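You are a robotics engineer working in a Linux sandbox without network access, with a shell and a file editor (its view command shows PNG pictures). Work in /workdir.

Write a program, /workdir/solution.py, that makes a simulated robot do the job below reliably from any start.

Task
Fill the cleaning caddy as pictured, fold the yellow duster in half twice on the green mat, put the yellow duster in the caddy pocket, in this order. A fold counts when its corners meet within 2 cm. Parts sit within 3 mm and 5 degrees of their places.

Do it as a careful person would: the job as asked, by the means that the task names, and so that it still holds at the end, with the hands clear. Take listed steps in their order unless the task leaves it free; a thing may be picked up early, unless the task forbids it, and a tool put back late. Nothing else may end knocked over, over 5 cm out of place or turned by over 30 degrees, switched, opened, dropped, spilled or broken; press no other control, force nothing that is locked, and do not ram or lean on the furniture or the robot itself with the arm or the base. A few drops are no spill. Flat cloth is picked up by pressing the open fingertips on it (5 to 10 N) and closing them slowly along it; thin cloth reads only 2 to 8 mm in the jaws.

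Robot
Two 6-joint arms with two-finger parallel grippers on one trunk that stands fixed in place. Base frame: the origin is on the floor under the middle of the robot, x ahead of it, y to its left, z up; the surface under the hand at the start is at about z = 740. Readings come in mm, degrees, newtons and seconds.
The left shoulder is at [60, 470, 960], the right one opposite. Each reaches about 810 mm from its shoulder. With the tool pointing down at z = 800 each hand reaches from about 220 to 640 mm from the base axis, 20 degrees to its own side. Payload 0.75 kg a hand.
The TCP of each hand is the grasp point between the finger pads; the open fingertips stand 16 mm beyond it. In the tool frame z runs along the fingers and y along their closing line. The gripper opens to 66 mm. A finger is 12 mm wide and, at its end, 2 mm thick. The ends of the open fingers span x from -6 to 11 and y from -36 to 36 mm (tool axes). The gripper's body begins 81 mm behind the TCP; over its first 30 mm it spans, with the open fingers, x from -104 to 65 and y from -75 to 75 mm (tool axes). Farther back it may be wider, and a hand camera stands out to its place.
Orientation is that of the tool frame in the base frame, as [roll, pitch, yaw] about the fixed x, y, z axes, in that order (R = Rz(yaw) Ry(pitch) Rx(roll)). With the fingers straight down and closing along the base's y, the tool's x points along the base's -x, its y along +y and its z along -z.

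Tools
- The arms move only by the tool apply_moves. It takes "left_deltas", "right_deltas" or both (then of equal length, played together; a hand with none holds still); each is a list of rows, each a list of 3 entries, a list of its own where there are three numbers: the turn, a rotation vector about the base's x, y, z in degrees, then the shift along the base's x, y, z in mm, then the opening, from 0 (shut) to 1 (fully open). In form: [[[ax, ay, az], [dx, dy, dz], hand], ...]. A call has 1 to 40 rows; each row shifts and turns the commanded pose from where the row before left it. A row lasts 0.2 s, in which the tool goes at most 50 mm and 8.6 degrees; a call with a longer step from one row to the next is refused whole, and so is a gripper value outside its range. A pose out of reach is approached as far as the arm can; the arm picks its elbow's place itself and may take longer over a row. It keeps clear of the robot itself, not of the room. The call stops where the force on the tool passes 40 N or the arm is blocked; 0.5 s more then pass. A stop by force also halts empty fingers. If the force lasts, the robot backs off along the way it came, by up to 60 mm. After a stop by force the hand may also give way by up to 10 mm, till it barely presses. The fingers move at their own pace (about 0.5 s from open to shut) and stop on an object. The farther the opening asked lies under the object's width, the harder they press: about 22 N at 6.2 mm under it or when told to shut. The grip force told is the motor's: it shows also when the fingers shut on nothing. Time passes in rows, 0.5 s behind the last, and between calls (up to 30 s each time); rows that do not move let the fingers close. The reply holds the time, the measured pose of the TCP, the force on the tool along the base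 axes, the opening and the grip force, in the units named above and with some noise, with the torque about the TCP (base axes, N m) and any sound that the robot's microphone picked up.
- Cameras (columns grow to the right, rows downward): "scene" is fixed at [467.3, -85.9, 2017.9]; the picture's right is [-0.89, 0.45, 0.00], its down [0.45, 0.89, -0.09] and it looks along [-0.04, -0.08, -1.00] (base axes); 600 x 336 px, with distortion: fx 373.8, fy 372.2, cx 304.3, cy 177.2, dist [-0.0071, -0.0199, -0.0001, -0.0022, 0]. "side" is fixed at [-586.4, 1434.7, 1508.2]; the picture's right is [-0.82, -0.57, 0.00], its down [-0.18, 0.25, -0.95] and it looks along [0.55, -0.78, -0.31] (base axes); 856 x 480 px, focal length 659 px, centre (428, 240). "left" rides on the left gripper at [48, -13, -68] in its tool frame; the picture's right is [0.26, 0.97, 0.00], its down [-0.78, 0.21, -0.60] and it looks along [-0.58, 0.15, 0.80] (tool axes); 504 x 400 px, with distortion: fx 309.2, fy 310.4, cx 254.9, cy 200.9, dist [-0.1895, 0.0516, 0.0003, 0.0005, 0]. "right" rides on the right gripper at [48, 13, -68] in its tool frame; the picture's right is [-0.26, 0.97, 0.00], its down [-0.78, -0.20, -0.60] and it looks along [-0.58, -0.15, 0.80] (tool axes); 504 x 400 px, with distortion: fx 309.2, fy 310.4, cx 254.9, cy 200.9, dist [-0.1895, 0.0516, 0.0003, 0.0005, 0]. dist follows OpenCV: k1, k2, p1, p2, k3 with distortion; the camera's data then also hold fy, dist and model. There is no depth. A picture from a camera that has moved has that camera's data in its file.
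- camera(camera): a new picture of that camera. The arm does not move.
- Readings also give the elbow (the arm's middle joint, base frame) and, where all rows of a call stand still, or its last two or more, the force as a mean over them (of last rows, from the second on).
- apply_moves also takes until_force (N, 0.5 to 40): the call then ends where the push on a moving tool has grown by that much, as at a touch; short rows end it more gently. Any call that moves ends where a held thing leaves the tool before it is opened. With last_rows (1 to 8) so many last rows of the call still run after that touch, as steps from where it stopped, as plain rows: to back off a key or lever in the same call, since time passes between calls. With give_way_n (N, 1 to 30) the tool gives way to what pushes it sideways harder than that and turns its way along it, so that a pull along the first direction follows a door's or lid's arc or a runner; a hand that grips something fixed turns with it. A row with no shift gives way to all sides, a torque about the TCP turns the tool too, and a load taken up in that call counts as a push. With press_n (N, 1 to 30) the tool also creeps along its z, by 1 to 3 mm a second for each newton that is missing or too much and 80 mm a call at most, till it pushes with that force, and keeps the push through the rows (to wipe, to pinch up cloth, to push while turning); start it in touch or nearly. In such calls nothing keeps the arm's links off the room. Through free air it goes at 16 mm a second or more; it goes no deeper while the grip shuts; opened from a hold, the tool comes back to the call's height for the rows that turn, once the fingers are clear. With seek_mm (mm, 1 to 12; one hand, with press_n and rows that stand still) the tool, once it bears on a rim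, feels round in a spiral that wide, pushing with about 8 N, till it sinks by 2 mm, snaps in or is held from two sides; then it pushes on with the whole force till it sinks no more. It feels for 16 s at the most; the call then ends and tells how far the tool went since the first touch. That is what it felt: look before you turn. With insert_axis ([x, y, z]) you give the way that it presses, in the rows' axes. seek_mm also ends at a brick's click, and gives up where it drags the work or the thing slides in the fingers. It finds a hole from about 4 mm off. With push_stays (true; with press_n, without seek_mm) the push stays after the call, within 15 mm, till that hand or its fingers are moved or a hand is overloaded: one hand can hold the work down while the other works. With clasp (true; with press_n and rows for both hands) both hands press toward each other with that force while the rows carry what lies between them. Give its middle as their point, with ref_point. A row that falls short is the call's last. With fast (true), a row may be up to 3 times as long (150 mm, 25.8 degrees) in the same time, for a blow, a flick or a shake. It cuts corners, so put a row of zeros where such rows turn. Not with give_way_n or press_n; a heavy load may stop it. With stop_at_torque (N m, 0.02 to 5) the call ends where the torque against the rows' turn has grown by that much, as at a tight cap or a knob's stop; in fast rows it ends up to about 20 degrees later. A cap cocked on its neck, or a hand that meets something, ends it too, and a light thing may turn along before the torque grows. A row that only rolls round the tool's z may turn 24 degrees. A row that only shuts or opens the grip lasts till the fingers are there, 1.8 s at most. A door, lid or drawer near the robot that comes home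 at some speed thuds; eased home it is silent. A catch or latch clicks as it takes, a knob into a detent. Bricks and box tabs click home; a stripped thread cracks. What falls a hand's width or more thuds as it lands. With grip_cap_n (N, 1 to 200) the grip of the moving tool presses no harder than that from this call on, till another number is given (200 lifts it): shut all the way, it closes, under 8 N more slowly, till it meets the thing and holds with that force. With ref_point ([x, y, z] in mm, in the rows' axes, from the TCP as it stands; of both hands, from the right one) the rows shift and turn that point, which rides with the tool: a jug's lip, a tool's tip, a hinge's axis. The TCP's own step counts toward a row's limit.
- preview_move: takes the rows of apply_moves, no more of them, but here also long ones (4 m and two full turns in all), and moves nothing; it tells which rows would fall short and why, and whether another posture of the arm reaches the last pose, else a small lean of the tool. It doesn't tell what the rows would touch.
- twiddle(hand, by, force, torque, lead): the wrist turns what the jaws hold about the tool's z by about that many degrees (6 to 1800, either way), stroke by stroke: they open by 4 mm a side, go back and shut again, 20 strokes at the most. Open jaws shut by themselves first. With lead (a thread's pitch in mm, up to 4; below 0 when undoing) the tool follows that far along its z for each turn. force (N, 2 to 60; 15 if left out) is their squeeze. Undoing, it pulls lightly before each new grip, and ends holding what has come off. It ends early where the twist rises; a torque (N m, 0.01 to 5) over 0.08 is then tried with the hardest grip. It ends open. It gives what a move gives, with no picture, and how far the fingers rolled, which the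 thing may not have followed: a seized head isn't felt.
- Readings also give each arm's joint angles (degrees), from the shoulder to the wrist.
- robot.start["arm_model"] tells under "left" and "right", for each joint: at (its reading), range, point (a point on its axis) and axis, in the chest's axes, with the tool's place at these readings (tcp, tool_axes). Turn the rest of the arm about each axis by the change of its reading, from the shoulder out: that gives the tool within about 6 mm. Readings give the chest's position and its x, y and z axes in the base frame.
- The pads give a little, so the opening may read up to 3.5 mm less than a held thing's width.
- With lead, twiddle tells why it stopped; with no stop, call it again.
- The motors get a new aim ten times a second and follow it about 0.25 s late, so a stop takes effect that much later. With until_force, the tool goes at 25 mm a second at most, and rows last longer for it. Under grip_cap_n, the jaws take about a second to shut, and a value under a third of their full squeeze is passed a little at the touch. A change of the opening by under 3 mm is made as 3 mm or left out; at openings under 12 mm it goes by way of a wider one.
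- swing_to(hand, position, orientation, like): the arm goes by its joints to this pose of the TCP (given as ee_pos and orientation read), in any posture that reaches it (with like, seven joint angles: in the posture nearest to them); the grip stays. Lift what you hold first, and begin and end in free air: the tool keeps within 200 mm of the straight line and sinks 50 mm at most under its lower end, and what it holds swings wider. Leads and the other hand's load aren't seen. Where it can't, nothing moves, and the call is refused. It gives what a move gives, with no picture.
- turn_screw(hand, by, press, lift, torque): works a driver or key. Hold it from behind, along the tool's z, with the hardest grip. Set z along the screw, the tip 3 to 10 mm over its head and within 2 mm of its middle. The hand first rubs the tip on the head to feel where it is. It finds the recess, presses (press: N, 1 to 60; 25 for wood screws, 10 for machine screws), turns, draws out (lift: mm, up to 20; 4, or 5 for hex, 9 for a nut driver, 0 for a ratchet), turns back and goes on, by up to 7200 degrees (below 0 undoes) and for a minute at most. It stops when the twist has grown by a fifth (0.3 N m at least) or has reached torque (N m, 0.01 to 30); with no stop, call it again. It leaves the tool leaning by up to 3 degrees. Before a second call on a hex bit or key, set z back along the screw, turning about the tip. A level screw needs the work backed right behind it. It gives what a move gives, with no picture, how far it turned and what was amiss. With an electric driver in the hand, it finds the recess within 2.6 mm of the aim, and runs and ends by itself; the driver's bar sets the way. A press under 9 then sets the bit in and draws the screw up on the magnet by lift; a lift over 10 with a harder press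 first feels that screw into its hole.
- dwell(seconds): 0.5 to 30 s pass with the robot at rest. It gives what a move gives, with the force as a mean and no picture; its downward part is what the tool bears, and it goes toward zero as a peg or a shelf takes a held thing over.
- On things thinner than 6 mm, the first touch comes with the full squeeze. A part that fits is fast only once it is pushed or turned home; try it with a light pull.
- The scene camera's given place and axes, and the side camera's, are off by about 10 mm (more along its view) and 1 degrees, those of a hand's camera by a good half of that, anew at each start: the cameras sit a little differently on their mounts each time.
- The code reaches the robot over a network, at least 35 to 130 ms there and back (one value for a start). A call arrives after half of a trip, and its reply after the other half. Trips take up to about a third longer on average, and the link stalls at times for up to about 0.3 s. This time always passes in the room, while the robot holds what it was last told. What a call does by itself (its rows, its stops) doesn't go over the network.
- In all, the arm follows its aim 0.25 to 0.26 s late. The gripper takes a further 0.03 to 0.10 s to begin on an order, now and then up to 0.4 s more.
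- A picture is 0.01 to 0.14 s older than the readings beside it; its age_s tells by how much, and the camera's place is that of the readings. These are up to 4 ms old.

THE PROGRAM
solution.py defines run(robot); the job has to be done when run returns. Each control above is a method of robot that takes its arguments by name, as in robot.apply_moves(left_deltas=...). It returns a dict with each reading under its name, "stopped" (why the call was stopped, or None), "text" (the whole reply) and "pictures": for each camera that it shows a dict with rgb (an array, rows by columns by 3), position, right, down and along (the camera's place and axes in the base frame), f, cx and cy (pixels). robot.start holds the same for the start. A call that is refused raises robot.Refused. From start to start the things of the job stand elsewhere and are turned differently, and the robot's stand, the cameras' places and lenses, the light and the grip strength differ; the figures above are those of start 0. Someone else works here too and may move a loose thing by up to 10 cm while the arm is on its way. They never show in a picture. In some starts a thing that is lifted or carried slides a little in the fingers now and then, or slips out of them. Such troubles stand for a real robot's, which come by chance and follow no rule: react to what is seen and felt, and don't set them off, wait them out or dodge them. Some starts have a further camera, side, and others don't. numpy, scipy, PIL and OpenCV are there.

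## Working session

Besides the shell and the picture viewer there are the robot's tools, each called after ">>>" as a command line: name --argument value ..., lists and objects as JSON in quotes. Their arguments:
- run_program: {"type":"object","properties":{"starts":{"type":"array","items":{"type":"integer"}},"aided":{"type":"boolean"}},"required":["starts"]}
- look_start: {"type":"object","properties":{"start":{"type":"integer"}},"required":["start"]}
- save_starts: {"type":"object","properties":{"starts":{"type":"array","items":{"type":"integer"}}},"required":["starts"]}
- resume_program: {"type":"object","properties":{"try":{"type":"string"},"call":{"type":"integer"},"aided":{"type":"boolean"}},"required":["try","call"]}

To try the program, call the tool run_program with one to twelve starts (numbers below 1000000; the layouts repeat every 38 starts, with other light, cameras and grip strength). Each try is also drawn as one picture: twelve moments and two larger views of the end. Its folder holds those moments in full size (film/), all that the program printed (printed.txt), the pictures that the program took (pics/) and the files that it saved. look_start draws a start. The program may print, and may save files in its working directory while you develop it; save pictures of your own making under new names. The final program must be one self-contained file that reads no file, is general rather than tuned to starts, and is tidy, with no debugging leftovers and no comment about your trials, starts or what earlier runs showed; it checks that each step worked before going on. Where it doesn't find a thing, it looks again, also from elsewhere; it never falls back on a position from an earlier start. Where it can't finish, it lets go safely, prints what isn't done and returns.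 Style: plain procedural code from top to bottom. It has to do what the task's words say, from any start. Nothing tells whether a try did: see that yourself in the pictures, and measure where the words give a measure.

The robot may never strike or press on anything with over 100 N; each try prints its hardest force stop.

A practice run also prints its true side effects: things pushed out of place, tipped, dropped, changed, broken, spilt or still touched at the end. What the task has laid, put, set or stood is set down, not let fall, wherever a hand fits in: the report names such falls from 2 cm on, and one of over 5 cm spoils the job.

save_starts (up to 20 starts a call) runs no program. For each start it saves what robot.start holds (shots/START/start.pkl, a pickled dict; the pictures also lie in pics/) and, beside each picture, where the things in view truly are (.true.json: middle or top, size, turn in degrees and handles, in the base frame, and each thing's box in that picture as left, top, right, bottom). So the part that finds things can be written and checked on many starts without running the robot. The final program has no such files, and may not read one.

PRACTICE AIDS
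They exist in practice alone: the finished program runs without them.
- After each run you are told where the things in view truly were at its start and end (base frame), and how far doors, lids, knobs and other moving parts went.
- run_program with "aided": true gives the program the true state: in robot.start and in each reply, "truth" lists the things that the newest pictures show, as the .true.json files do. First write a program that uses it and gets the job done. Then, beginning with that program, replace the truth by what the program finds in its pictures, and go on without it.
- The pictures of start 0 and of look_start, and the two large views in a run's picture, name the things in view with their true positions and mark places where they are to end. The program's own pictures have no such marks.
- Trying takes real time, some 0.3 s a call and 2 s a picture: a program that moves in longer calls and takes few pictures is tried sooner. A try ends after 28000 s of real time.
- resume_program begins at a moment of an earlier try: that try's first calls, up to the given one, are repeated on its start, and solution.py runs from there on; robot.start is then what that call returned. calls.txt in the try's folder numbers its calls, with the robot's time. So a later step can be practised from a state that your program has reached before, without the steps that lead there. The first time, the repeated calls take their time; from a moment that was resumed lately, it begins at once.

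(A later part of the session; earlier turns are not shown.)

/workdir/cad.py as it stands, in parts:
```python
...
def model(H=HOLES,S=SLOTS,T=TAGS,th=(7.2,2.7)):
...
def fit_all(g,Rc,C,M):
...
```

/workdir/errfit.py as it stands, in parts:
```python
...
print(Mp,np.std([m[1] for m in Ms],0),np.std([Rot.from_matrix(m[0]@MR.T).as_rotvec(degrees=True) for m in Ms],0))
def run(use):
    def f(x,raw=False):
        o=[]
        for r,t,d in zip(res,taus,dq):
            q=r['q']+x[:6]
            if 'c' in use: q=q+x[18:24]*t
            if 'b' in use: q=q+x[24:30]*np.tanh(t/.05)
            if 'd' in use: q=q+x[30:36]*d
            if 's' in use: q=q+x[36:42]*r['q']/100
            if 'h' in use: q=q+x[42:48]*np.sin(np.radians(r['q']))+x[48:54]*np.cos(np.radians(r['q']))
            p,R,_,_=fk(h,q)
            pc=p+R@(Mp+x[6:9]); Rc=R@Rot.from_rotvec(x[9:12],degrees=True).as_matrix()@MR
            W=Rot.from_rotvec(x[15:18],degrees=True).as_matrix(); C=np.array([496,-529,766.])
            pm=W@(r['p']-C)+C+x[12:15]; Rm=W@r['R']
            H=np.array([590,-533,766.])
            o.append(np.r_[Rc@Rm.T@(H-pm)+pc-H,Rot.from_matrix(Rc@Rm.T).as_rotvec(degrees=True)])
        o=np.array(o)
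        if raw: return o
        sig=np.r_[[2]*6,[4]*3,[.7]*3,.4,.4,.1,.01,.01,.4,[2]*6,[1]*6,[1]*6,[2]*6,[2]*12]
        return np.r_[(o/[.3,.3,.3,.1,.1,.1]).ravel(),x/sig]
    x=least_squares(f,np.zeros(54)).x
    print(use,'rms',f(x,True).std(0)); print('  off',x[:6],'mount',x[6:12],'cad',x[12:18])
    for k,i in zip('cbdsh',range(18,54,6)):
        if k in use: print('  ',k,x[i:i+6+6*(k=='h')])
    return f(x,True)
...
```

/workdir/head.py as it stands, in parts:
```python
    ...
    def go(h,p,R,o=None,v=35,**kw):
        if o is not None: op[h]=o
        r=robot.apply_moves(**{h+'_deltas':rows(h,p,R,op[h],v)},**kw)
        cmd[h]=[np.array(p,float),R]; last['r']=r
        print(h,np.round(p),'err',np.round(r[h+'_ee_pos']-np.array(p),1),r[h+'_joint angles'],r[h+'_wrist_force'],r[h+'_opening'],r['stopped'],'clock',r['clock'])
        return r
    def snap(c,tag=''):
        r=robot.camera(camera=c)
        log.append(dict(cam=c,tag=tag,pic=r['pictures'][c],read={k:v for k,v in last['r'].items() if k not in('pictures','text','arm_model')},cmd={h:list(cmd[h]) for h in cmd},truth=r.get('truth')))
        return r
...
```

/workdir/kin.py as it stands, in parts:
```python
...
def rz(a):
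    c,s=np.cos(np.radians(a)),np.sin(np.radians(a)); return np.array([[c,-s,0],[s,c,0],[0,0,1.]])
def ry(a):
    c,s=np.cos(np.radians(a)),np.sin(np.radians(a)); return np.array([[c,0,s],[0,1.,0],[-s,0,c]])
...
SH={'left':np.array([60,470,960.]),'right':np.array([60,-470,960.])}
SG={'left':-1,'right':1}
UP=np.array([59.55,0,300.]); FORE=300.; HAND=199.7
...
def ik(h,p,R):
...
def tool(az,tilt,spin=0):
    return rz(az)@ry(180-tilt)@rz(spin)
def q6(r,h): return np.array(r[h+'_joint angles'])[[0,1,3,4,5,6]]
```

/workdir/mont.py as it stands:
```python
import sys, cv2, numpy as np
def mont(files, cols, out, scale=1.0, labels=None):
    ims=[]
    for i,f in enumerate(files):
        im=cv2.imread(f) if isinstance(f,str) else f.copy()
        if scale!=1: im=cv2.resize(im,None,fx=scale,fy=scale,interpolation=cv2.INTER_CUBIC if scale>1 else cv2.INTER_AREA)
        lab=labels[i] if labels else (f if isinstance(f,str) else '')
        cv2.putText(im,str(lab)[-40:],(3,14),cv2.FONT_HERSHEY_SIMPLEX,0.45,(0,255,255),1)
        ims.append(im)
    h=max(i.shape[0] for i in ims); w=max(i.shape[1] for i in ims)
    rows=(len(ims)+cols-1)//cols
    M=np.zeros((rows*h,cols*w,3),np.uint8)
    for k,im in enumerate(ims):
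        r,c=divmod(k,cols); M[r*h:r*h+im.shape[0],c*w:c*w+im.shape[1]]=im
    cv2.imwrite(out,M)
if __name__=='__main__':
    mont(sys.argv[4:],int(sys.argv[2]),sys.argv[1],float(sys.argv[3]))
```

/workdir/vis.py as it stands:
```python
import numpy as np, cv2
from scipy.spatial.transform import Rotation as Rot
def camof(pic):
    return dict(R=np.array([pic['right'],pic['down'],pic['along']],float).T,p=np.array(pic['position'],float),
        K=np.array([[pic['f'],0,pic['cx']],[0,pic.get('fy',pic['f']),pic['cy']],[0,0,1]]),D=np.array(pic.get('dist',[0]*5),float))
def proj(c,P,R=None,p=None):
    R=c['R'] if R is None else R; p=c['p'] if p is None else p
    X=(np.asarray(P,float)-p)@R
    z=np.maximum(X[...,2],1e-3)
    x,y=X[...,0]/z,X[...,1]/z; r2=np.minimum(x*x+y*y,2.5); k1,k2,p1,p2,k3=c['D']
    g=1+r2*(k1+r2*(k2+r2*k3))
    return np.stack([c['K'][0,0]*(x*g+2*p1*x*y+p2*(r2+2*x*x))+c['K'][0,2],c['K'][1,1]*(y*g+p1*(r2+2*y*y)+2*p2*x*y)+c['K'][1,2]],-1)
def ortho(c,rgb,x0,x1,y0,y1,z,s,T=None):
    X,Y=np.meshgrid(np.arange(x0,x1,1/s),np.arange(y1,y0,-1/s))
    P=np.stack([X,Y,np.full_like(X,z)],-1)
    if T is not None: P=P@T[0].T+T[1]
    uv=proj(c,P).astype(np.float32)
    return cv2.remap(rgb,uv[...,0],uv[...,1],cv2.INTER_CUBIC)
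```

>>> run_program --starts '[41,49,97,66]' --aided true

```text
start 41: the program ran to its end; ended at 136 s after 80 calls; force stops 0; side effects: none; picture: runs/005_start41/film.png
truly, at the start (base frame, mm): cleaning caddy middle [471.0, -455.0, 753.0], turned 103.0 degrees; contact spray can middle [559.0, 207.0, 792.0], turned -19.0 degrees; key polish bottle middle [347.0, 202.0, 788.0], turned 78.0 degrees; swab tube middle [651.0, 319.0, 782.0], turned 174.0 degrees; key brush middle [601.0, 141.0, 786.0], turned 38.0 degrees; head cleaner bottle middle [280.0, 218.0, 775.0], turned 117.0 degrees; fader grease pot middle [336.0, 336.0, 763.0], turned -179.0 degrees; dust blower middle [642.0, 230.0, 794.0], turned -72.0 degrees; cleaning cassette box middle [528.0, 308.0, 773.0], turned -57.0 degrees; screen wipes pack middle [411.0, 190.0, 770.0], turned -113.0 degrees; yellow duster middle [470.0, -66.0, 743.0], its own corners [[320.0, 75.0, 743.0], [328.0, -206.0, 744.0], [612.0, -202.0, 743.0], [603.0, 79.0, 743.0]], 100% lying open; green mat top [460.0, -85.0, 742.0], turned -90.0 degrees; caddy pocket top [543.0, -438.0, 746.0], turned 103.0 degrees
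truly, at the end (base frame, mm): cleaning caddy middle [471.0, -455.0, 753.0], turned 103.0 degrees; contact spray can middle [559.0, 207.0, 792.0], turned -19.0 degrees; key polish bottle middle [347.0, 202.0, 788.0], turned 78.0 degrees; swab tube middle [651.0, 319.0, 782.0], turned 174.0 degrees; key brush middle [601.0, 141.0, 786.0], turned 38.0 degrees; head cleaner bottle middle [280.0, 218.0, 775.0], turned 117.0 degrees; fader grease pot middle [336.0, 336.0, 763.0], turned -179.0 degrees; dust blower middle [642.0, 230.0, 794.0], turned -72.0 degrees; cleaning cassette box middle [528.0, 308.0, 773.0], turned -57.0 degrees; screen wipes pack middle [411.0, 190.0, 770.0], turned -113.0 degrees; yellow duster middle [470.0, -66.0, 743.0], its own corners [[320.0, 75.0, 743.0], [328.0, -206.0, 744.0], [612.0, -202.0, 743.0], [603.0, 79.0, 743.0]], 100% lying open; green mat top [460.0, -85.0, 742.0], turned -90.0 degrees; caddy pocket top [543.0, -438.0, 746.0], turned 103.0 degrees; caddy leaflet middle [738.0, -79.0, 873.0], turned -91.0 degrees
left [ 350  470 1020] err [-1.5  0.6  6.7] [-0.6, -13.0, 0.0, 110.6, 0.7, 82.3, -0.8] [0.7, -0.4, 3.3] 66.0 None clock 3.1
real 197.1832160949707

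start 49: the program ran to its end; ended at 141 s after 80 calls; force stops 0; side effects: none; picture: runs/005_start49/film.png
truly, at the start (base frame, mm): cleaning caddy middle [438.0, -427.0, 753.0], turned -3.0 degrees; contact spray can middle [575.0, 387.0, 792.0], turned -101.0 degrees; key polish bottle middle [476.0, 287.0, 788.0], turned 110.0 degrees; swab tube middle [619.0, 216.0, 782.0], turned -145.0 degrees; key brush middle [560.0, 328.0, 786.0], turned -116.0 degrees; head cleaner bottle middle [396.0, 212.0, 775.0], turned -54.0 degrees; fader grease pot middle [283.0, 360.0, 763.0], turned -173.0 degrees; dust blower middle [697.0, 273.0, 794.0], turned -20.0 degrees; cleaning cassette box middle [365.0, 361.0, 773.0], turned -58.0 degrees; screen wipes pack middle [332.0, 230.0, 770.0], turned 103.0 degrees; yellow duster middle [458.0, -14.0, 743.0], its own corners [[292.0, 108.0, 743.0], [334.0, -170.0, 744.0], [615.0, -132.0, 743.0], [573.0, 146.0, 743.0]], 100% lying open; green mat top [460.0, -35.0, 742.0], turned -90.0 degrees; caddy pocket top [434.0, -500.0, 746.0], turned -3.0 degrees; yellow patch plug middle [343.0, 684.0, 745.0], turned -177.0 degrees; yellow patch plug middle [387.0, 684.0, 745.0], turned -176.0 degrees; yellow patch lead middle [365.0, 587.0, 742.0]
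truly, at the end (base frame, mm): cleaning caddy middle [438.0, -427.0, 753.0], turned -3.0 degrees; contact spray can middle [575.0, 387.0, 792.0], turned -101.0 degrees; key polish bottle middle [476.0, 287.0, 788.0], turned 110.0 degrees; swab tube middle [619.0, 216.0, 782.0], turned -145.0 degrees; key brush middle [560.0, 328.0, 786.0], turned -116.0 degrees; head cleaner bottle middle [396.0, 212.0, 775.0], turned -54.0 degrees; fader grease pot middle [283.0, 360.0, 763.0], turned -173.0 degrees; dust blower middle [697.0, 273.0, 794.0], turned -20.0 degrees; cleaning cassette box middle [365.0, 361.0, 773.0], turned -58.0 degrees; screen wipes pack middle [332.0, 230.0, 770.0], turned 103.0 degrees; yellow duster middle [458.0, -14.0, 743.0], its own corners [[292.0, 108.0, 743.0], [334.0, -170.0, 744.0], [615.0, -132.0, 743.0], [573.0, 146.0, 743.0]], 100% lying open; green mat top [460.0, -35.0, 742.0], turned -90.0 degrees; caddy pocket top [434.0, -500.0, 746.0], turned -3.0 degrees; caddy leaflet middle [744.0, -35.0, 873.0], turned -90.0 degrees
left [ 350  470 1020] err [ 0.2 -1.6  3.3] [0.7, -12.3, 0.0, 110.5, -0.6, 82.1, 0.6] [4.6, -0.5, 2.1] 66.1 None clock 2.2
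real 203.63113045692444

start 97: the program ran to its end; ended at 141 s after 80 calls; force stops 0; side effects: none; picture: runs/005_start97/film.png
truly, at the start (base frame, mm): cleaning caddy middle [486.0, -427.0, 753.0], turned -94.0 degrees; contact spray can middle [410.0, 150.0, 792.0], turned 178.0 degrees; key polish bottle middle [485.0, 193.0, 788.0], turned -97.0 degrees; swab tube middle [319.0, 159.0, 782.0], turned -90.0 degrees; key brush middle [543.0, 143.0, 786.0], turned -118.0 degrees; head cleaner bottle middle [592.0, 263.0, 775.0], turned 72.0 degrees; fader grease pot middle [524.0, 309.0, 763.0], turned -44.0 degrees; dust blower middle [610.0, 194.0, 794.0], turned 91.0 degrees; cleaning cassette box middle [434.0, 292.0, 773.0], turned -50.0 degrees; screen wipes pack middle [748.0, 195.0, 770.0], turned -109.0 degrees; yellow duster middle [475.0, -102.0, 743.0], its own corners [[311.0, 23.0, 743.0], [348.0, -256.0, 744.0], [630.0, -223.0, 743.0], [593.0, 56.0, 743.0]], 100% lying open; green mat top [460.0, -85.0, 742.0], turned -90.0 degrees; caddy pocket top [413.0, -422.0, 746.0], turned -94.0 degrees; yellow patch plug middle [343.0, 634.0, 745.0], turned -177.0 degrees; yellow patch plug middle [387.0, 634.0, 745.0], turned -176.0 degrees; orange patch plug middle [433.0, 559.0, 745.0], turned -177.0 degrees
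truly, at the end (base frame, mm): cleaning caddy middle [486.0, -427.0, 753.0], turned -94.0 degrees; contact spray can middle [410.0, 150.0, 792.0], turned 178.0 degrees; key polish bottle middle [485.0, 193.0, 788.0], turned -97.0 degrees; swab tube middle [319.0, 159.0, 782.0], turned -90.0 degrees; key brush middle [543.0, 143.0, 786.0], turned -118.0 degrees; head cleaner bottle middle [592.0, 263.0, 775.0], turned 72.0 degrees; fader grease pot middle [524.0, 309.0, 763.0], turned -44.0 degrees; dust blower middle [610.0, 194.0, 794.0], turned 91.0 degrees; cleaning cassette box middle [434.0, 292.0, 773.0], turned -50.0 degrees; screen wipes pack middle [748.0, 195.0, 770.0], turned -109.0 degrees; yellow duster middle [475.0, -102.0, 743.0], its own corners [[311.0, 23.0, 743.0], [348.0, -256.0, 744.0], [630.0, -223.0, 743.0], [593.0, 56.0, 743.0]], 100% lying open; green mat top [460.0, -85.0, 742.0], turned -90.0 degrees; caddy pocket top [413.0, -422.0, 746.0], turned -94.0 degrees
left [ 350  470 1020] err [ 0.  -0.2 -2.6] [0.2, -11.8, 0.0, 111.2, -0.2, 81.5, 0.0] [1.9, -0.6, -2.3] 65.9 None clock 2.1
real 197.39817214012146

start 66: the program ran to its end; ended at 148 s after 80 calls; force stops 0; side effects: none; picture: runs/005_start66/film.png
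truly, at the start (base frame, mm): cleaning caddy middle [490.0, -366.0, 753.0], turned 2.0 degrees; contact spray can middle [555.0, 246.0, 792.0], turned 83.0 degrees; key polish bottle middle [480.0, 340.0, 788.0], turned -82.0 degrees; swab tube middle [410.0, 280.0, 782.0], turned -178.0 degrees; key brush middle [463.0, 444.0, 786.0], turned 178.0 degrees; head cleaner bottle middle [553.0, 327.0, 775.0], turned 62.0 degrees; fader grease pot middle [717.0, 328.0, 763.0], turned -17.0 degrees; dust blower middle [301.0, 338.0, 794.0], turned -21.0 degrees; cleaning cassette box middle [421.0, 370.0, 773.0], turned -91.0 degrees; screen wipes pack middle [546.0, 400.0, 770.0], turned 59.0 degrees; yellow duster middle [461.0, 14.0, 743.0], its own corners [[304.0, 148.0, 743.0], [326.0, -132.0, 744.0], [609.0, -115.0, 743.0], [587.0, 165.0, 743.0]], 100% lying open; green mat top [460.0, 15.0, 742.0], turned -90.0 degrees; caddy pocket top [492.0, -439.0, 746.0], turned 2.0 degrees; yellow patch plug middle [343.0, 734.0, 745.0], turned -177.0 degrees; yellow patch plug middle [387.0, 734.0, 745.0], turned -176.0 degrees; yellow patch lead middle [365.0, 637.0, 742.0]
truly, at the end (base frame, mm): cleaning caddy middle [490.0, -366.0, 753.0], turned 2.0 degrees; contact spray can middle [555.0, 246.0, 792.0], turned 83.0 degrees; key polish bottle middle [480.0, 340.0, 788.0], turned -82.0 degrees; swab tube middle [410.0, 280.0, 782.0], turned -178.0 degrees; key brush middle [463.0, 444.0, 786.0], turned 178.0 degrees; head cleaner bottle middle [553.0, 327.0, 775.0], turned 62.0 degrees; fader grease pot middle [717.0, 328.0, 763.0], turned -17.0 degrees; dust blower middle [301.0, 338.0, 794.0], turned -21.0 degrees; cleaning cassette box middle [421.0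, 370.0, 773.0], turned -91.0 degrees; screen wipes pack middle [546.0, 400.0, 770.0], turned 59.0 degrees; yellow duster middle [461.0, 14.0, 743.0], its own corners [[304.0, 148.0, 743.0], [326.0, -132.0, 744.0], [609.0, -115.0, 743.0], [587.0, 165.0, 743.0]], 100% lying open; green mat top [460.0, 15.0, 742.0], turned -90.0 degrees; caddy pocket top [492.0, -439.0, 746.0], turned 2.0 degrees; caddy leaflet middle [744.0, 25.0, 873.0], turned -89.0 degrees
left [ 350  470 1020] err [-0.3  2.1  2.3] [-0.2, -12.4, 0.0, 110.8, -0.3, 81.8, -0.3] [-4.0, 0.4, -2.5] 66.0 None clock 2.2
real 211.71967339515686
```

```bash
cd /workdir; ls runs; tail -n1 runs/*/printed.txt | cut -c1-200; tail -qn1 runs/*/calls.txt
```

```text
003_start0
004_start0
005_start41
005_start49
005_start66
005_start97
==> runs/003_start0/printed.txt <==
dict_keys(['stopped', 'text', 'taken', 'truth', 'pictures']) taken

==> runs/004_start0/printed.txt <==
right [400 -60 960] err [ 0.6  1.2 -9.8] [50.1, 40.1, 0.0, 50.2, 0.6, 91.1, -50.0] [6.3, 7.5, 1.7] 0.0 None clock 105.2

==> runs/005_start41/printed.txt <==
real 197.1832160949707

==> runs/005_start49/printed.txt <==
real 203.63113045692444

==> runs/005_start66/printed.txt <==
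real 211.71967339515686

==> runs/005_start97/printed.txt <==
real 197.39817214012146
23 24.5 s camera
104 105.4 s camera
80 135.7 s camera
80 140.8 s camera
80 147.8 s camera
80 140.7 s camera
```

```bash
cd /workdir; cat > an2.py <<'E'
import pickle,sys
from cad import *
from kin import *
x=pickle.load(open('cadgeo.pkl','rb'))
M=model(x[:21].reshape(7,3),x[21:29].reshape(2,4),x[29:47].reshape(9,2),x[47:49])
np.set_printoptions(precision=2,suppress=True,linewidth=200)
for s in (41,49,97,66):
    L=pickle.load(open(f'runs/005_start{s}/log.pkl','rb'))
    g=[l for l in L if l['tag']=='caddy']
    t=[t for t in g[0]['truth'] if t['name']=='cleaning caddy'][0]
    Rc=rz(t['yaw']); C=np.array(t['centre'])+[0,0,13]
    out,mask=fit_all(g,Rc,C,M)
    res=[]
    for l,(c,img,R,p,m,n,ok,e) in zip(g,out):
        Rw,pw=Rc@R,Rc@p+C
        if e<.25: res.append(dict(q=q6(l['read'],'right'),R=Rw,p=pw,c=c,e=e,read=l['read'],C=C,H=C+Rc@[0,95,0]))
    print(s,len(res),np.mean([r['c']['R'].T@(r['p']-r['c']['p']) for r in res],0),np.mean([Rot.from_matrix(r['c']['R'].T@r['R']).as_rotvec(degrees=True) for r in res],0))
    pickle.dump(res,open(f'poses{s}.pkl','wb'))
E
python3 an2.py
sed -i "s/C=np.array(\[496,-529,766.\])/C=r.get('C',np.array([496,-529,766.]))/; s/H=np.array(\[590,-533,766.\])/H=r.get('H',np.array([590,-533,766.]))/; s/^for u in .*/for u in ['','cb','cbd']: o=run(u)/" errfit.py
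sed -i "s/^def run(use):/if len(sys.argv)>2:\n    for r in res:\n        R=r['c']['R']@MR.T; R=Rot.from_matrix(R).as_matrix(); r['q']=ik(h,r['c']['p']-R@Mp,R)\ndef run(use):/" errfit.py
for s in 0 41 49 97 66; do echo == $s; python3 errfit.py poses$s.pkl cam | tail -n +2; done
```

```text
41 16 [ 1.52 -4.55  0.13] [ 0.3  -0.69  0.5 ]
49 16 [-12.48  -2.06   6.88] [ 0.66  3.62 -5.19]
97 16 [ 2.35  1.95 -0.02] [-0.52 -0.98  1.54]
66 16 [-0.37 -1.81  1.1 ] [-0.94  0.73 -2.83]
== 0
[ 47.86  12.87 -68.62] [0.51 0.52 0.42] [0.11 0.14 0.11]
 rms [0.4  0.44 0.34 0.12 0.07 0.11]
  off [-0.01  0.15  0.02 -0.08 -0.86 -1.26] mount [-5.37 -0.24  2.64  0.11 -0.01 -0.19] cad [ 2.37 -0.35  0.09 -0.01  0.01  0.04]
cb rms [0.41 0.42 0.31 0.09 0.07 0.09]
  off [-0.   -0.13  0.12 -0.08 -0.87 -1.25] mount [-5.5  -0.22  3.56  0.12  0.01 -0.19] cad [ 1.62 -0.24  0.01 -0.01  0.    0.04]
   c [-0.    0.01  0.04  0.62 -0.07 -0.52]
   b [-0.   -0.03  0.03  0.02  0.04  0.01]
cbd rms [0.39 0.31 0.27 0.07 0.07 0.09]
  off [-0.   -0.04  0.06 -0.09 -0.88 -1.29] mount [-5.48 -0.22  3.41  0.11  0.01 -0.19] cad [ 1.67 -0.24  0.02 -0.01  0.    0.07]
   c [-0.   -0.    0.06  0.62 -0.03 -0.39]
   b [-0.   -0.01  0.01 -0.02  0.02  0.02]
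   d [-0.   -0.   -0.04 -0.07 -0.04  0.02]
== 41
[ 47.7   12.76 -68.51] [0.5  0.61 0.37] [0.07 0.08 0.08]
 rms [0.21 0.33 0.25 0.07 0.08 0.05]
  off [ 1.26  0.07  0.04 -2.86  0.4   2.11] mount [3.31 2.84 3.93 0.12 0.02 0.21] cad [-1.3  -0.12  0.    0.01  0.    0.49]
cb rms [0.2  0.28 0.29 0.05 0.09 0.05]
  off [ 1.27  0.15  0.28 -2.89  0.42  2.08] mount [ 3.3   2.77  3.95  0.13 -0.    0.21] cad [-0.95 -0.12  0.02  0.01  0.    0.54]
   c [-0.   -0.01 -0.14 -0.28  0.03 -0.2 ]
   b [-0.    0.04  0.07  0.03 -0.01 -0.06]
cbd rms [0.14 0.25 0.26 0.04 0.09 0.05]
  off [ 1.28  0.22  0.19 -2.89  0.4   2.16] mount [ 3.32  2.82  3.86  0.12 -0.02  0.22] cad [-0.83 -0.11  0.02  0.01  0.    0.53]
   c [ 0.   -0.02 -0.1  -0.36  0.17 -0.23]
   b [ 0.    0.05  0.05  0.03 -0.04 -0.05]
   d [-0.02  0.03 -0.01 -0.02  0.   -0.07]
== 49
[ 47.77  12.77 -68.46] [0.44 0.62 0.25] [0.12 0.11 0.09]
 rms [0.24 0.2  0.43 0.11 0.05 0.06]
  off [ 1.47  0.63 -0.83 -3.4   1.28 -3.91] mount [ 0.56 -6.24  8.56 -0.52 -0.22 -0.32] cad [-1.71 -0.26  0.12 -0.   -0.    0.36]
cb rms [0.12 0.13 0.2  0.09 0.09 0.03]
  off [ 1.44  0.77 -0.84 -3.42  1.4  -3.94] mount [ 0.42 -6.38  9.07 -0.54 -0.22 -0.32] cad [-0.98 -0.17  0.01 -0.   -0.    0.32]
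   c [-0.   -0.05  0.    0.44  0.28 -0.06]
   b [ 0.    0.19 -0.21  0.   -0.01  0.06]
cbd rms [0.1  0.13 0.19 0.09 0.07 0.03]
  off [ 1.43  0.75 -0.89 -3.41  1.43 -3.93] mount [ 0.44 -6.34  9.1  -0.54 -0.21 -0.32] cad [-0.93 -0.17  0.01  0.   -0.    0.31]
   c [-0.   -0.04  0.01  0.44  0.45 -0.04]
   b [ 0.    0.19 -0.22 -0.   -0.02  0.09]
   d [-0.01  0.01  0.05 -0.    0.07 -0.02]
== 97
[ 47.44  12.42 -68.44] [0.55 0.48 0.26] [0.1  0.06 0.05]
 rms [0.4  0.52 0.24 0.12 0.05 0.1 ]
  off [-0.31  0.23 -0.28  0.96 -1.03  1.15] mount [-2.28 -0.41 -1.98  0.   -0.13  0.14] cad [ 5.11  0.54  0.1  -0.01  0.01 -0.09]
cb rms [0.4  0.48 0.22 0.12 0.06 0.06]
  off [-0.3  -0.52 -0.13  0.91 -1.01  1.15] mount [-2.63 -0.18 -0.07  0.01 -0.11  0.13] cad [ 3.4   0.35  0.07 -0.01  0.01 -0.09]
   c [0.   0.05 0.11 0.89 0.59 0.12]
   b [ 0.   -0.13 -0.03  0.07 -0.02  0.06]
cbd rms [0.38 0.38 0.2  0.11 0.05 0.05]
  off [-0.3  -0.63 -0.06  0.96 -1.01  1.13] mount [-2.63 -0.23  0.02  0.02 -0.11  0.13] cad [ 3.28  0.34  0.07 -0.01  0.01 -0.03]
   c [-0.    0.07  0.1   0.11  0.72  0.23]
   b [-0.   -0.16 -0.02  0.14 -0.03  0.06]
   d [ 0.01 -0.03 -0.01 -0.1  -0.   -0.08]
== 66
[ 47.58  12.57 -68.65] [0.66 0.51 0.36] [0.1  0.08 0.08]
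 rms [0.33 0.37 0.24 0.09 0.07 0.07]
  off [ 0.88 -0.24  0.58 -1.75 -2.35 -0.71] mount [ 0.44  2.64  2.08  0.22 -0.53 -0.15] cad [ 4.04  1.03  0.01 -0.    0.   -0.49]
cb rms [0.33 0.35 0.27 0.1  0.06 0.04]
  off [ 0.96 -0.79  0.54 -1.81 -2.36 -0.79] mount [ 0.38  2.56  3.12  0.22 -0.53 -0.16] cad [ 2.73  0.7   0.03 -0.    0.01 -0.34]
   c [ 0.    0.05  0.1   0.8   0.1  -0.08]
   b [-0.   -0.2   0.13  0.03  0.02  0.05]
cbd rms [0.33 0.35 0.25 0.1  0.06 0.05]
  off [ 0.98 -0.95  0.82 -1.81 -2.33 -0.82] mount [ 0.26  2.49  3.5   0.22 -0.52 -0.16] cad [ 2.46  0.63  0.02 -0.    0.   -0.32]
   c [-0.    0.07  0.01  0.87  0.11 -0.  ]
   b [ 0.   -0.24  0.21  0.05  0.04 -0.05]
   d [ 0.04 -0.02 -0.01  0.02 -0.01  0.06]
```

```bash
cd /workdir
cat > b3.py <<'E'
def body(robot,go,snap,T,cmd,last,op,rows):
    def duster():
        r=snap('scene'); t=[t for t in r['truth'] if t['name']=='yellow duster'][0]; print({k:v for k,v in t.items() if k not in('name','box','corners')}); return np.array(t['own_corners'])
    def both(path,**kw):
        rw={'left':[],'right':[]}
        for step in path:
            for h in rw:
                p,R=step[h]
                rw[h].append([list(Rot.from_matrix(R@cmd[h][1].T).as_rotvec(degrees=True)),list(p-cmd[h][0]),op[h]]); cmd[h]=[p,R]
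        r=robot.apply_moves(left_deltas=rw['left'],right_deltas=rw['right'],**kw); last['r']=r
        print('both',[(r[h+'_ee_pos'],np.round(cmd[h][0]),r[h+'_opening'],r[h+'_wrist_force']) for h in rw],r['stopped'])
    def show(h,r): print(h,r[h+'_ee_pos'],r[h+'_orientation'],r[h+'_wrist_force'],r[h+'_opening'],r[h+'_grip_force'],r['stopped'],r['clock'],r['text'].split('\n')[0:1],[l for l in r['text'].split('\n') if ':' not in l])
    c=duster()
    u=(c[3]-c[0]+c[2]-c[1])/2; u/=np.linalg.norm(u); v=np.array([-u[1],u[0],0]); az=np.degrees(np.arctan2(u[1],u[0]))
    P={'left':c[0]+u*15-v*35,'right':c[1]+u*15+v*35}; Q={'left':c[3]-u*15-v*35,'right':c[2]-u*15+v*35}
    for h in P:
        go(h,P[h]+[0,0,200],tool(az,0)); go(h,P[h]+[0,0,30],tool(az,0),0.8); snap(h)
        z=[[[0,0,0],[0,0,0],0.8]]
        r=robot.apply_moves(**{h+'_deltas':z*10},press_n=6); show(h,r)
        r=robot.apply_moves(**{h+'_deltas':[[[0,0,0],[0,0,0],o] for o in np.linspace(.75,0,12)]+[[[0,0,0],[0,0,0],0]]*2},press_n=6); show(h,r); last['r']=r
        op[h]=0; snap(h); snap('side'); duster()
        cmd[h][0]=np.array(r[h+'_ee_pos'])
    S={h:cmd[h][0].copy() for h in P}
    def at(t):
        a=np.pi*t
        return {h:(S[h]+(Q[h]-P[h])*(1-np.cos(a))/2+[0,0,105*np.sin(a)+10*t],tool(az,40*t)) for h in P}
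    for k in range(4):
        both([at(t) for t in np.linspace(k/4,(k+1)/4,8)[1:]]); snap('side'); duster()
    op['left']=op['right']=.6
    both([at(1)]*4); snap('side'); duster()
    both([{h:(at(1)[h][0]+[0,0,z],at(1)[h][1]) for h in P} for z in np.linspace(10,150,10)]); snap('side'); duster(); snap('left'); snap('right')
    go('right',[350,-450,950],tool(0,0)); go('left',[350,450,1000],tool(0,0)); snap('side'); duster()
E
cat kin.py head.py b3.py > solution.py
```

```text
(no output)
```

>>> run_program --starts '[24]' --aided true

```text
start 24: the program ran to its end; ended at 52 s after 41 calls; force stops 0; side effects: none; picture: runs/006_start24/film.png
truly, at the start (base frame, mm): cleaning caddy middle [533.0, -518.0, 753.0], turned -92.0 degrees; contact spray can middle [695.0, 291.0, 792.0], turned 4.0 degrees; key polish bottle middle [628.0, 195.0, 788.0], turned 156.0 degrees; swab tube middle [468.0, 201.0, 782.0], turned -130.0 degrees; key brush middle [349.0, 369.0, 786.0], turned -141.0 degrees; head cleaner bottle middle [567.0, 247.0, 775.0], turned 18.0 degrees; fader grease pot middle [524.0, 349.0, 763.0], turned 174.0 degrees; dust blower middle [386.0, 174.0, 794.0], turned 65.0 degrees; cleaning cassette box middle [334.0, 254.0, 773.0], turned -90.0 degrees; screen wipes pack middle [310.0, 158.0, 770.0], turned 12.0 degrees; yellow duster middle [457.0, -100.0, 743.0], its own corners [[298.0, 31.0, 743.0], [324.0, -249.0, 744.0], [607.0, -227.0, 743.0], [581.0, 53.0, 743.0]], 100% lying open; green mat top [460.0, -85.0, 742.0], turned -90.0 degrees; caddy pocket top [460.0, -515.0, 746.0], turned -92.0 degrees; yellow patch plug middle [343.0, 634.0, 745.0], turned -177.0 degrees; yellow patch plug middle [387.0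, 634.0, 745.0], turned -176.0 degrees; modular synth middle [490.0, 805.0, 772.0], turned -90.0 degrees
truly, at the end (base frame, mm): cleaning caddy middle [533.0, -518.0, 753.0], turned -92.0 degrees; contact spray can middle [695.0, 291.0, 792.0], turned 4.0 degrees; key polish bottle middle [628.0, 195.0, 788.0], turned 156.0 degrees; swab tube middle [468.0, 201.0, 782.0], turned -130.0 degrees; key brush middle [349.0, 369.0, 786.0], turned -141.0 degrees; head cleaner bottle middle [567.0, 247.0, 775.0], turned 18.0 degrees; fader grease pot middle [524.0, 349.0, 763.0], turned 174.0 degrees; dust blower middle [386.0, 174.0, 794.0], turned 65.0 degrees; cleaning cassette box middle [334.0, 254.0, 773.0], turned -90.0 degrees; screen wipes pack middle [310.0, 158.0, 770.0], turned 12.0 degrees; yellow duster middle [551.0, -94.0, 746.0], its own corners [[523.0, 34.0, 748.0], [562.0, -220.0, 746.0], [594.0, -232.0, 743.0], [576.0, 49.0, 743.0]], 44% lying open; green mat top [460.0, -85.0, 742.0], turned -90.0 degrees; caddy pocket top [460.0, -515.0, 746.0], turned -92.0 degrees; yellow patch lead middle [365.0, 537.0, 742.0]; orange patch lead middle [455.0, 462.0, 742.0]; orange patch plug middle [433.0, 559.0, 745.0], turned -177.0 degrees
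pen': 0.97}
both [([342.4, -1.2, 814.9], array([353.,  -1., 837.]), 2.4, [2.1, -8.1, -2.9]), ([362.2, -207.0, 821.9], array([ 372., -205.,  837.]), 8.6, [-0.4, 5.1, -5.1])] None
{'centre': [457.0, -99.0, 761.0], 'top_z': 820.0, 'own_corners': [[331.0, 6.0, 784.0], [346.0, -213.0, 803.0], [593.0, -232.0, 743.0], [576.0, 49.0, 743.0]], 'lies_open': 0.88}
both [([435.7, 3.9, 861.1], array([443.,   6., 871.]), 2.4, [-2.8, 1.5, 0.5]), ([454.3, -200.6, 862.3], array([ 461., -198.,  870.]), 8.6, [-4.7, -1.1, 2.2])] None
{'centre': [492.0, -97.0, 780.0], 'top_z': 863.0, 'own_corners': [[429.0, 12.0, 829.0], [443.0, -206.0, 841.0], [594.0, -232.0, 743.0], [576.0, 49.0, 743.0]], 'lies_open': 0.55}
both [([523.5, 10.4, 830.6], array([532.,  13., 842.]), 2.4, [-8.5, 9.3, 0.8]), ([542.9, -193.7, 831.8], array([ 551., -191.,  842.]), 8.4, [-5.5, -2.5, 2.0])] None
{'centre': [541.0, -93.0, 768.0], 'top_z': 835.0, 'own_corners': [[523.0, 20.0, 798.0], [534.0, -198.0, 809.0], [594.0, -232.0, 743.0], [576.0, 49.0, 743.0]], 'lies_open': 0.38}
both [([549.2, 11.9, 807.9], array([569.,  16., 771.]), 2.4, [1.0, -3.1, 2.4]), ([573.8, -191.6, 793.6], array([ 588., -188.,  770.]), 8.4, [-4.1, -1.7, 3.3])] None
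{'centre': [551.0, -92.0, 757.0], 'top_z': 814.0, 'own_corners': [[551.0, 23.0, 775.0], [567.0, -194.0, 770.0], [594.0, -232.0, 743.0], [576.0, 49.0, 743.0]], 'lies_open': 0.4}
both [([553.2, 17.0, 805.4], array([569.,  16., 771.]), 39.4, [-3.2, 4.6, 1.7]), ([578.3, -195.9, 794.0], array([ 588., -188.,  770.]), 39.6, [-2.5, -1.0, 2.0])] None
{'centre': [551.0, -94.0, 746.0], 'top_z': 763.0, 'own_corners': [[523.0, 34.0, 748.0], [562.0, -220.0, 746.0], [594.0, -232.0, 743.0], [576.0, 49.0, 743.0]], 'lies_open': 0.44}
both [([551.7, 20.0, 880.3], array([569.,  16., 921.]), 39.4, [-2.1, 3.1, 1.0]), ([576.0, -197.6, 862.9], array([ 588., -188.,  920.]), 39.6, [0.7, -0.2, -4.0])] None
{'centre': [551.0, -94.0, 746.0], 'top_z': 763.0, 'own_corners': [[523.0, 34.0, 748.0], [562.0, -220.0, 746.0], [594.0, -232.0, 743.0], [576.0, 49.0, 743.0]], 'lies_open': 0.44}
right [ 350 -450  950] err [ -4.8  -5.8 -35.3] [2.3, -3.7, 0.0, 123.5, 0.8, 64.4, 1.8] [6.4, 0.6, -1.2] 39.6 None clock 48.4
left [ 350  450 1000] err [-13.5   0.6 -32.2] [4.3, -8.7, 0.0, 117.9, -0.3, 76.4, 4.2] [4.7, 0.2, -0.9] 39.4 None clock 52.1
{'centre': [551.0, -94.0, 746.0], 'top_z': 763.0, 'own_corners': [[523.0, 34.0, 748.0], [562.0, -220.0, 746.0], [594.0, -232.0, 743.0], [576.0, 49.0, 743.0]], 'lies_open': 0.44}
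```

```bash
cd /workdir; head -14 runs/006_start24/printed.txt | cut -c1-420; cat > sheet.py <<'E'
import pickle,sys,cv2,numpy as np
from mont import mont
from vis import *
def sheet(run,cams,out,cols,centre=None,size=260,zoom=2,sel=None):
    L=pickle.load(open(run+'/log.pkl','rb')); ims=[];lab=[]
    for i,l in enumerate(L):
        if l['cam'] not in cams or (sel is not None and i not in sel): continue
        im=l['pic']['rgb'][...,::-1].copy()
        if l['cam'] in('side','scene') and centre is not None:
            c=camof(l['pic']); u,v=proj(c,np.array(centre,float)); s=size*c['K'][0,0]/((np.array(centre)-c['p'])@c['R'][:,2])
            im=cv2.warpAffine(im,np.array([[252/s,0,252-u*252/s],[0,252/s,200-v*252/s]]),(504,400),flags=cv2.INTER_CUBIC)
        ims.append(im); lab.append(f"{i} {l['cam']} {l['tag']}")
    mont(ims,cols,out,zoom,lab)
E
python3 -c "
from sheet import *
sheet('runs/006_start24',['left','right','side'],'v/a.png',4,(460,-90,790),240,1)"
```

```text
{'centre': [457.0, -100.0, 743.0], 'top_z': 745.0, 'own_corners': [[298.0, 31.0, 743.0], [324.0, -249.0, 744.0], [607.0, -227.0, 743.0], [581.0, 53.0, 743.0]], 'lies_open': 1.0}
left [316.  -3. 943.] err [-0.7  1.9 -2.8] [61.9, 40.5, 0.0, 51.4, -1.0, 89.5, 66.0] [-4.8, 8.2, -1.0] 66.0 None clock 4.6
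left [316.  -3. 773.] err [-1.2  0.   2.9] [62.1, 50.4, 0.0, 65.2, -1.0, 65.3, 66.6] [0.7, -1.0, 1.6] 53.0 None clock 6.2
left [315.2, -4.7, 760.7] [179.4, 0.9, -175.6] [-1.5, 1.9, 10.3] 52.4 0.3 None 8.8 ['clock: 8.8'] []
left [316.4, -3.7, 760.5] [179.3, 0.9, -175.5] [-2.7, 5.9, 8.8] 2.4 7.6 None 19.1 ['clock: 19.1'] []
{'centre': [454.0, -95.0, 743.0], 'top_z': 757.0, 'own_corners': [[301.0, 6.0, 742.0], [315.0, -236.0, 744.0], [599.0, -226.0, 743.0], [579.0, 55.0, 743.0]], 'lies_open': 1.0}
right [ 336. -213.  944.] err [-0.4 -1.2  4.5] [42.9, 6.4, 0.0, 103.8, -0.1, 69.3, 38.4] [0.7, 0.7, 3.0] 66.0 None clock 20.8
right [ 336. -213.  774.] err [-1.  -0.8  5.7] [43.0, 24.6, 0.0, 115.0, 0.0, 39.6, 38.3] [1.0, 0.7, 2.7] 53.0 None clock 22.4
right [336.2, -212.7, 760.5] [179.3, 0.9, -175.0] [-2.6, -3.0, 13.9] 52.8 0.1 None 25.0 ['clock: 25.0'] []
right [334.6, -207.8, 760.6] [178.9, 1.1, -175.3] [-2.2, 2.2, 9.5] 8.6 32.7 None 33.5 ['clock: 33.5'] []
{'centre': [450.0, -98.0, 744.0], 'top_z': 757.0, 'own_corners': [[301.0, 5.0, 742.0], [315.0, -213.0, 743.0], [593.0, -230.0, 743.0], [577.0, 51.0, 743.0]], 'lies_open': 0.97}
both [([342.4, -1.2, 814.9], array([353.,  -1., 837.]), 2.4, [2.1, -8.1, -2.9]), ([362.2, -207.0, 821.9], array([ 372., -205.,  837.]), 8.6, [-0.4, 5.1, -5.1])] None
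{'centre': [457.0, -99.0, 761.0], 'top_z': 820.0, 'own_corners': [[331.0, 6.0, 784.0], [346.0, -213.0, 803.0], [593.0, -232.0, 743.0], [576.0, 49.0, 743.0]], 'lies_open': 0.88}
both [([435.7, 3.9, 861.1], array([443.,   6., 871.]), 2.4, [-2.8, 1.5, 0.5]), ([454.3, -200.6, 862.3], array([ 461., -198.,  870.]), 8.6, [-4.7, -1.1, 2.2])] None
```

View /workdir/v/a.png

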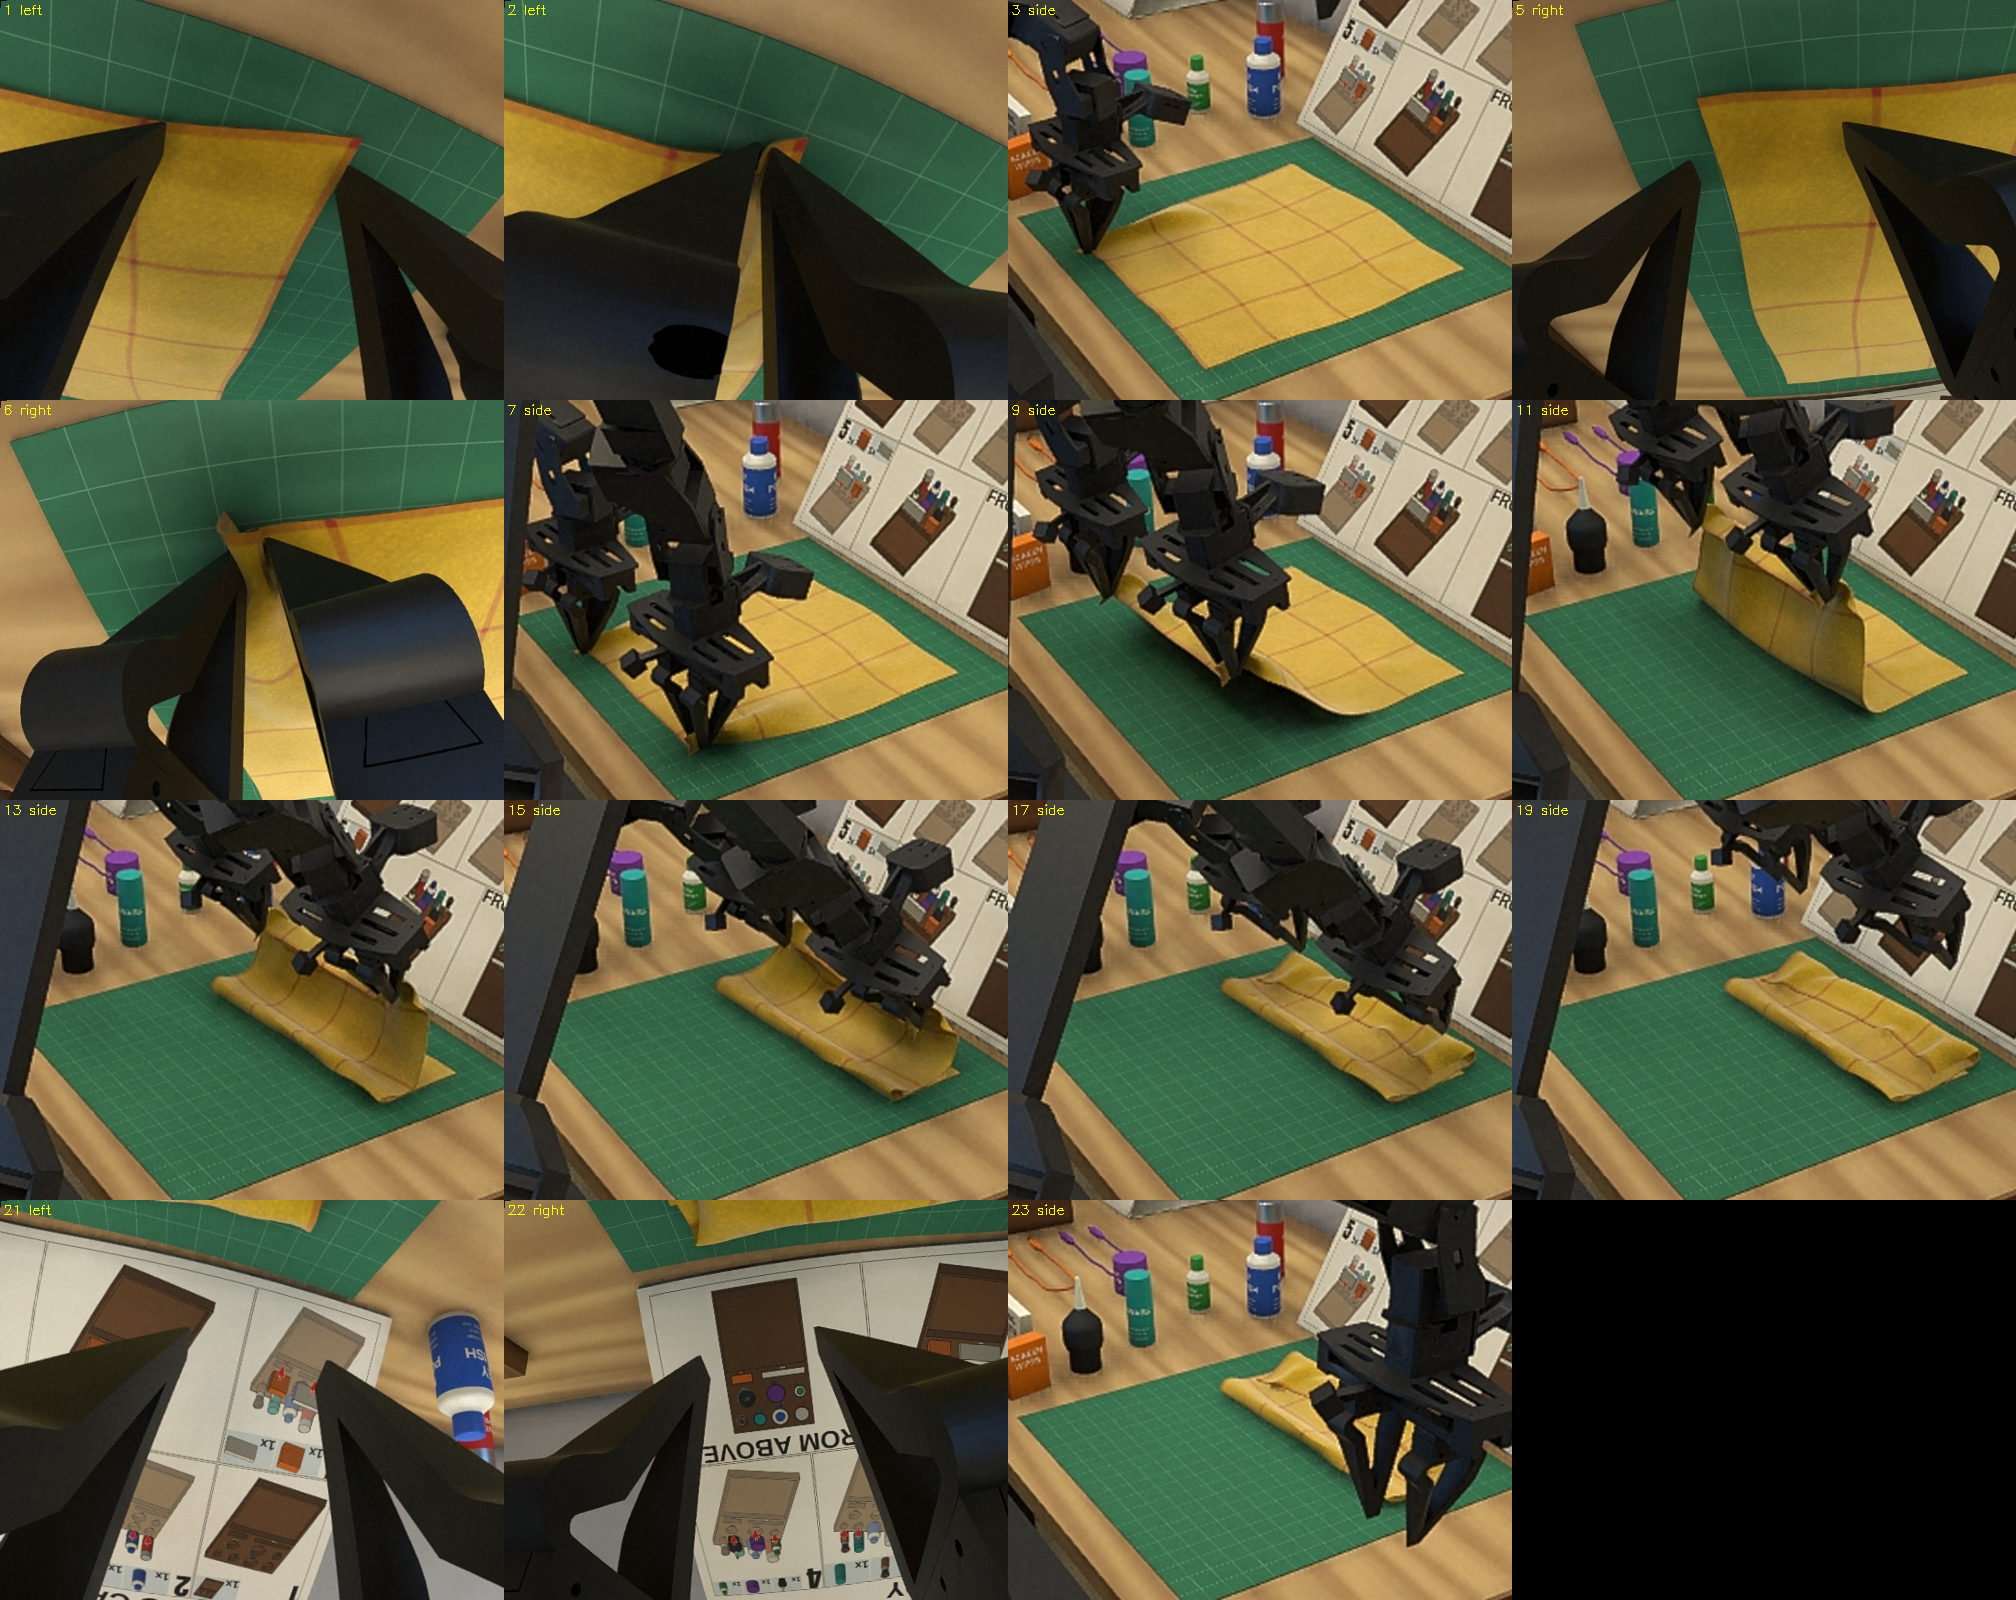

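```bash
cd /workdir
cat >> kin.py <<'E'
def jac(h,q):
    s=SG[h]; R0=rz(s*q[0]); R1=R0@ry(q[1]); e=SH[h]+R1@UP; R2=R1@ry(q[2]); w=e+R2[:,2]*FORE; R3=R2@rz(s*q[3]); R4=R3@ry(q[4]); p=w+R4[:,2]*HAND
    ax=np.array([s*R0[:,2],R0[:,1],R0[:,1],s*R2[:,2],R3[:,1],s*R4[:,2]]); pts=np.array([SH[h],SH[h],e,w,w,w])
    return np.c_[np.cross(ax,p-pts)/1000,ax].T
E
python3 - <<'E'
import pickle
from kin import *
import matplotlib; matplotlib.use('Agg'); import matplotlib.pyplot as plt
np.set_printoptions(precision=2,suppress=True,linewidth=200)
fig,ax=plt.subplots(2,6,figsize=(20,7))
for run in ['004_start0','005_start41','005_start49','005_start97','005_start66']:
  L=pickle.load(open(f'runs/{run}/log.pkl','rb'))
  for h in ('left','right'):
    E=[];T=[];D=[];prev=None
    for l in L:
        if l['cam']!=h or l['tag'] not in('caddy','mat'): continue
        r=l['read']; q=q6(r,h); qc=ik(h,*l['cmd'][h])
        tau=jac(h,q).T@np.r_[r[h+'_wrist_force'],r[h+'_moment']]
        if prev is not None: E.append(qc-q); T.append(tau); D.append(qc-prev)
        prev=qc
    if not E: continue
    E,T,D=map(np.array,(E,T,D))
    for j in range(6): ax[0,j].plot(E[:,j],T[:,j],'.'); ax[1,j].plot(np.clip(D[:,j],-10,10),E[:,j],'.')
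plt.tight_layout(); plt.savefig('v/a.png',dpi=85)
E
```

```text
Traceback (most recent call last):
  File "<stdin>", line 3, in <module>
ModuleNotFoundError: No module named 'matplotlib'
```

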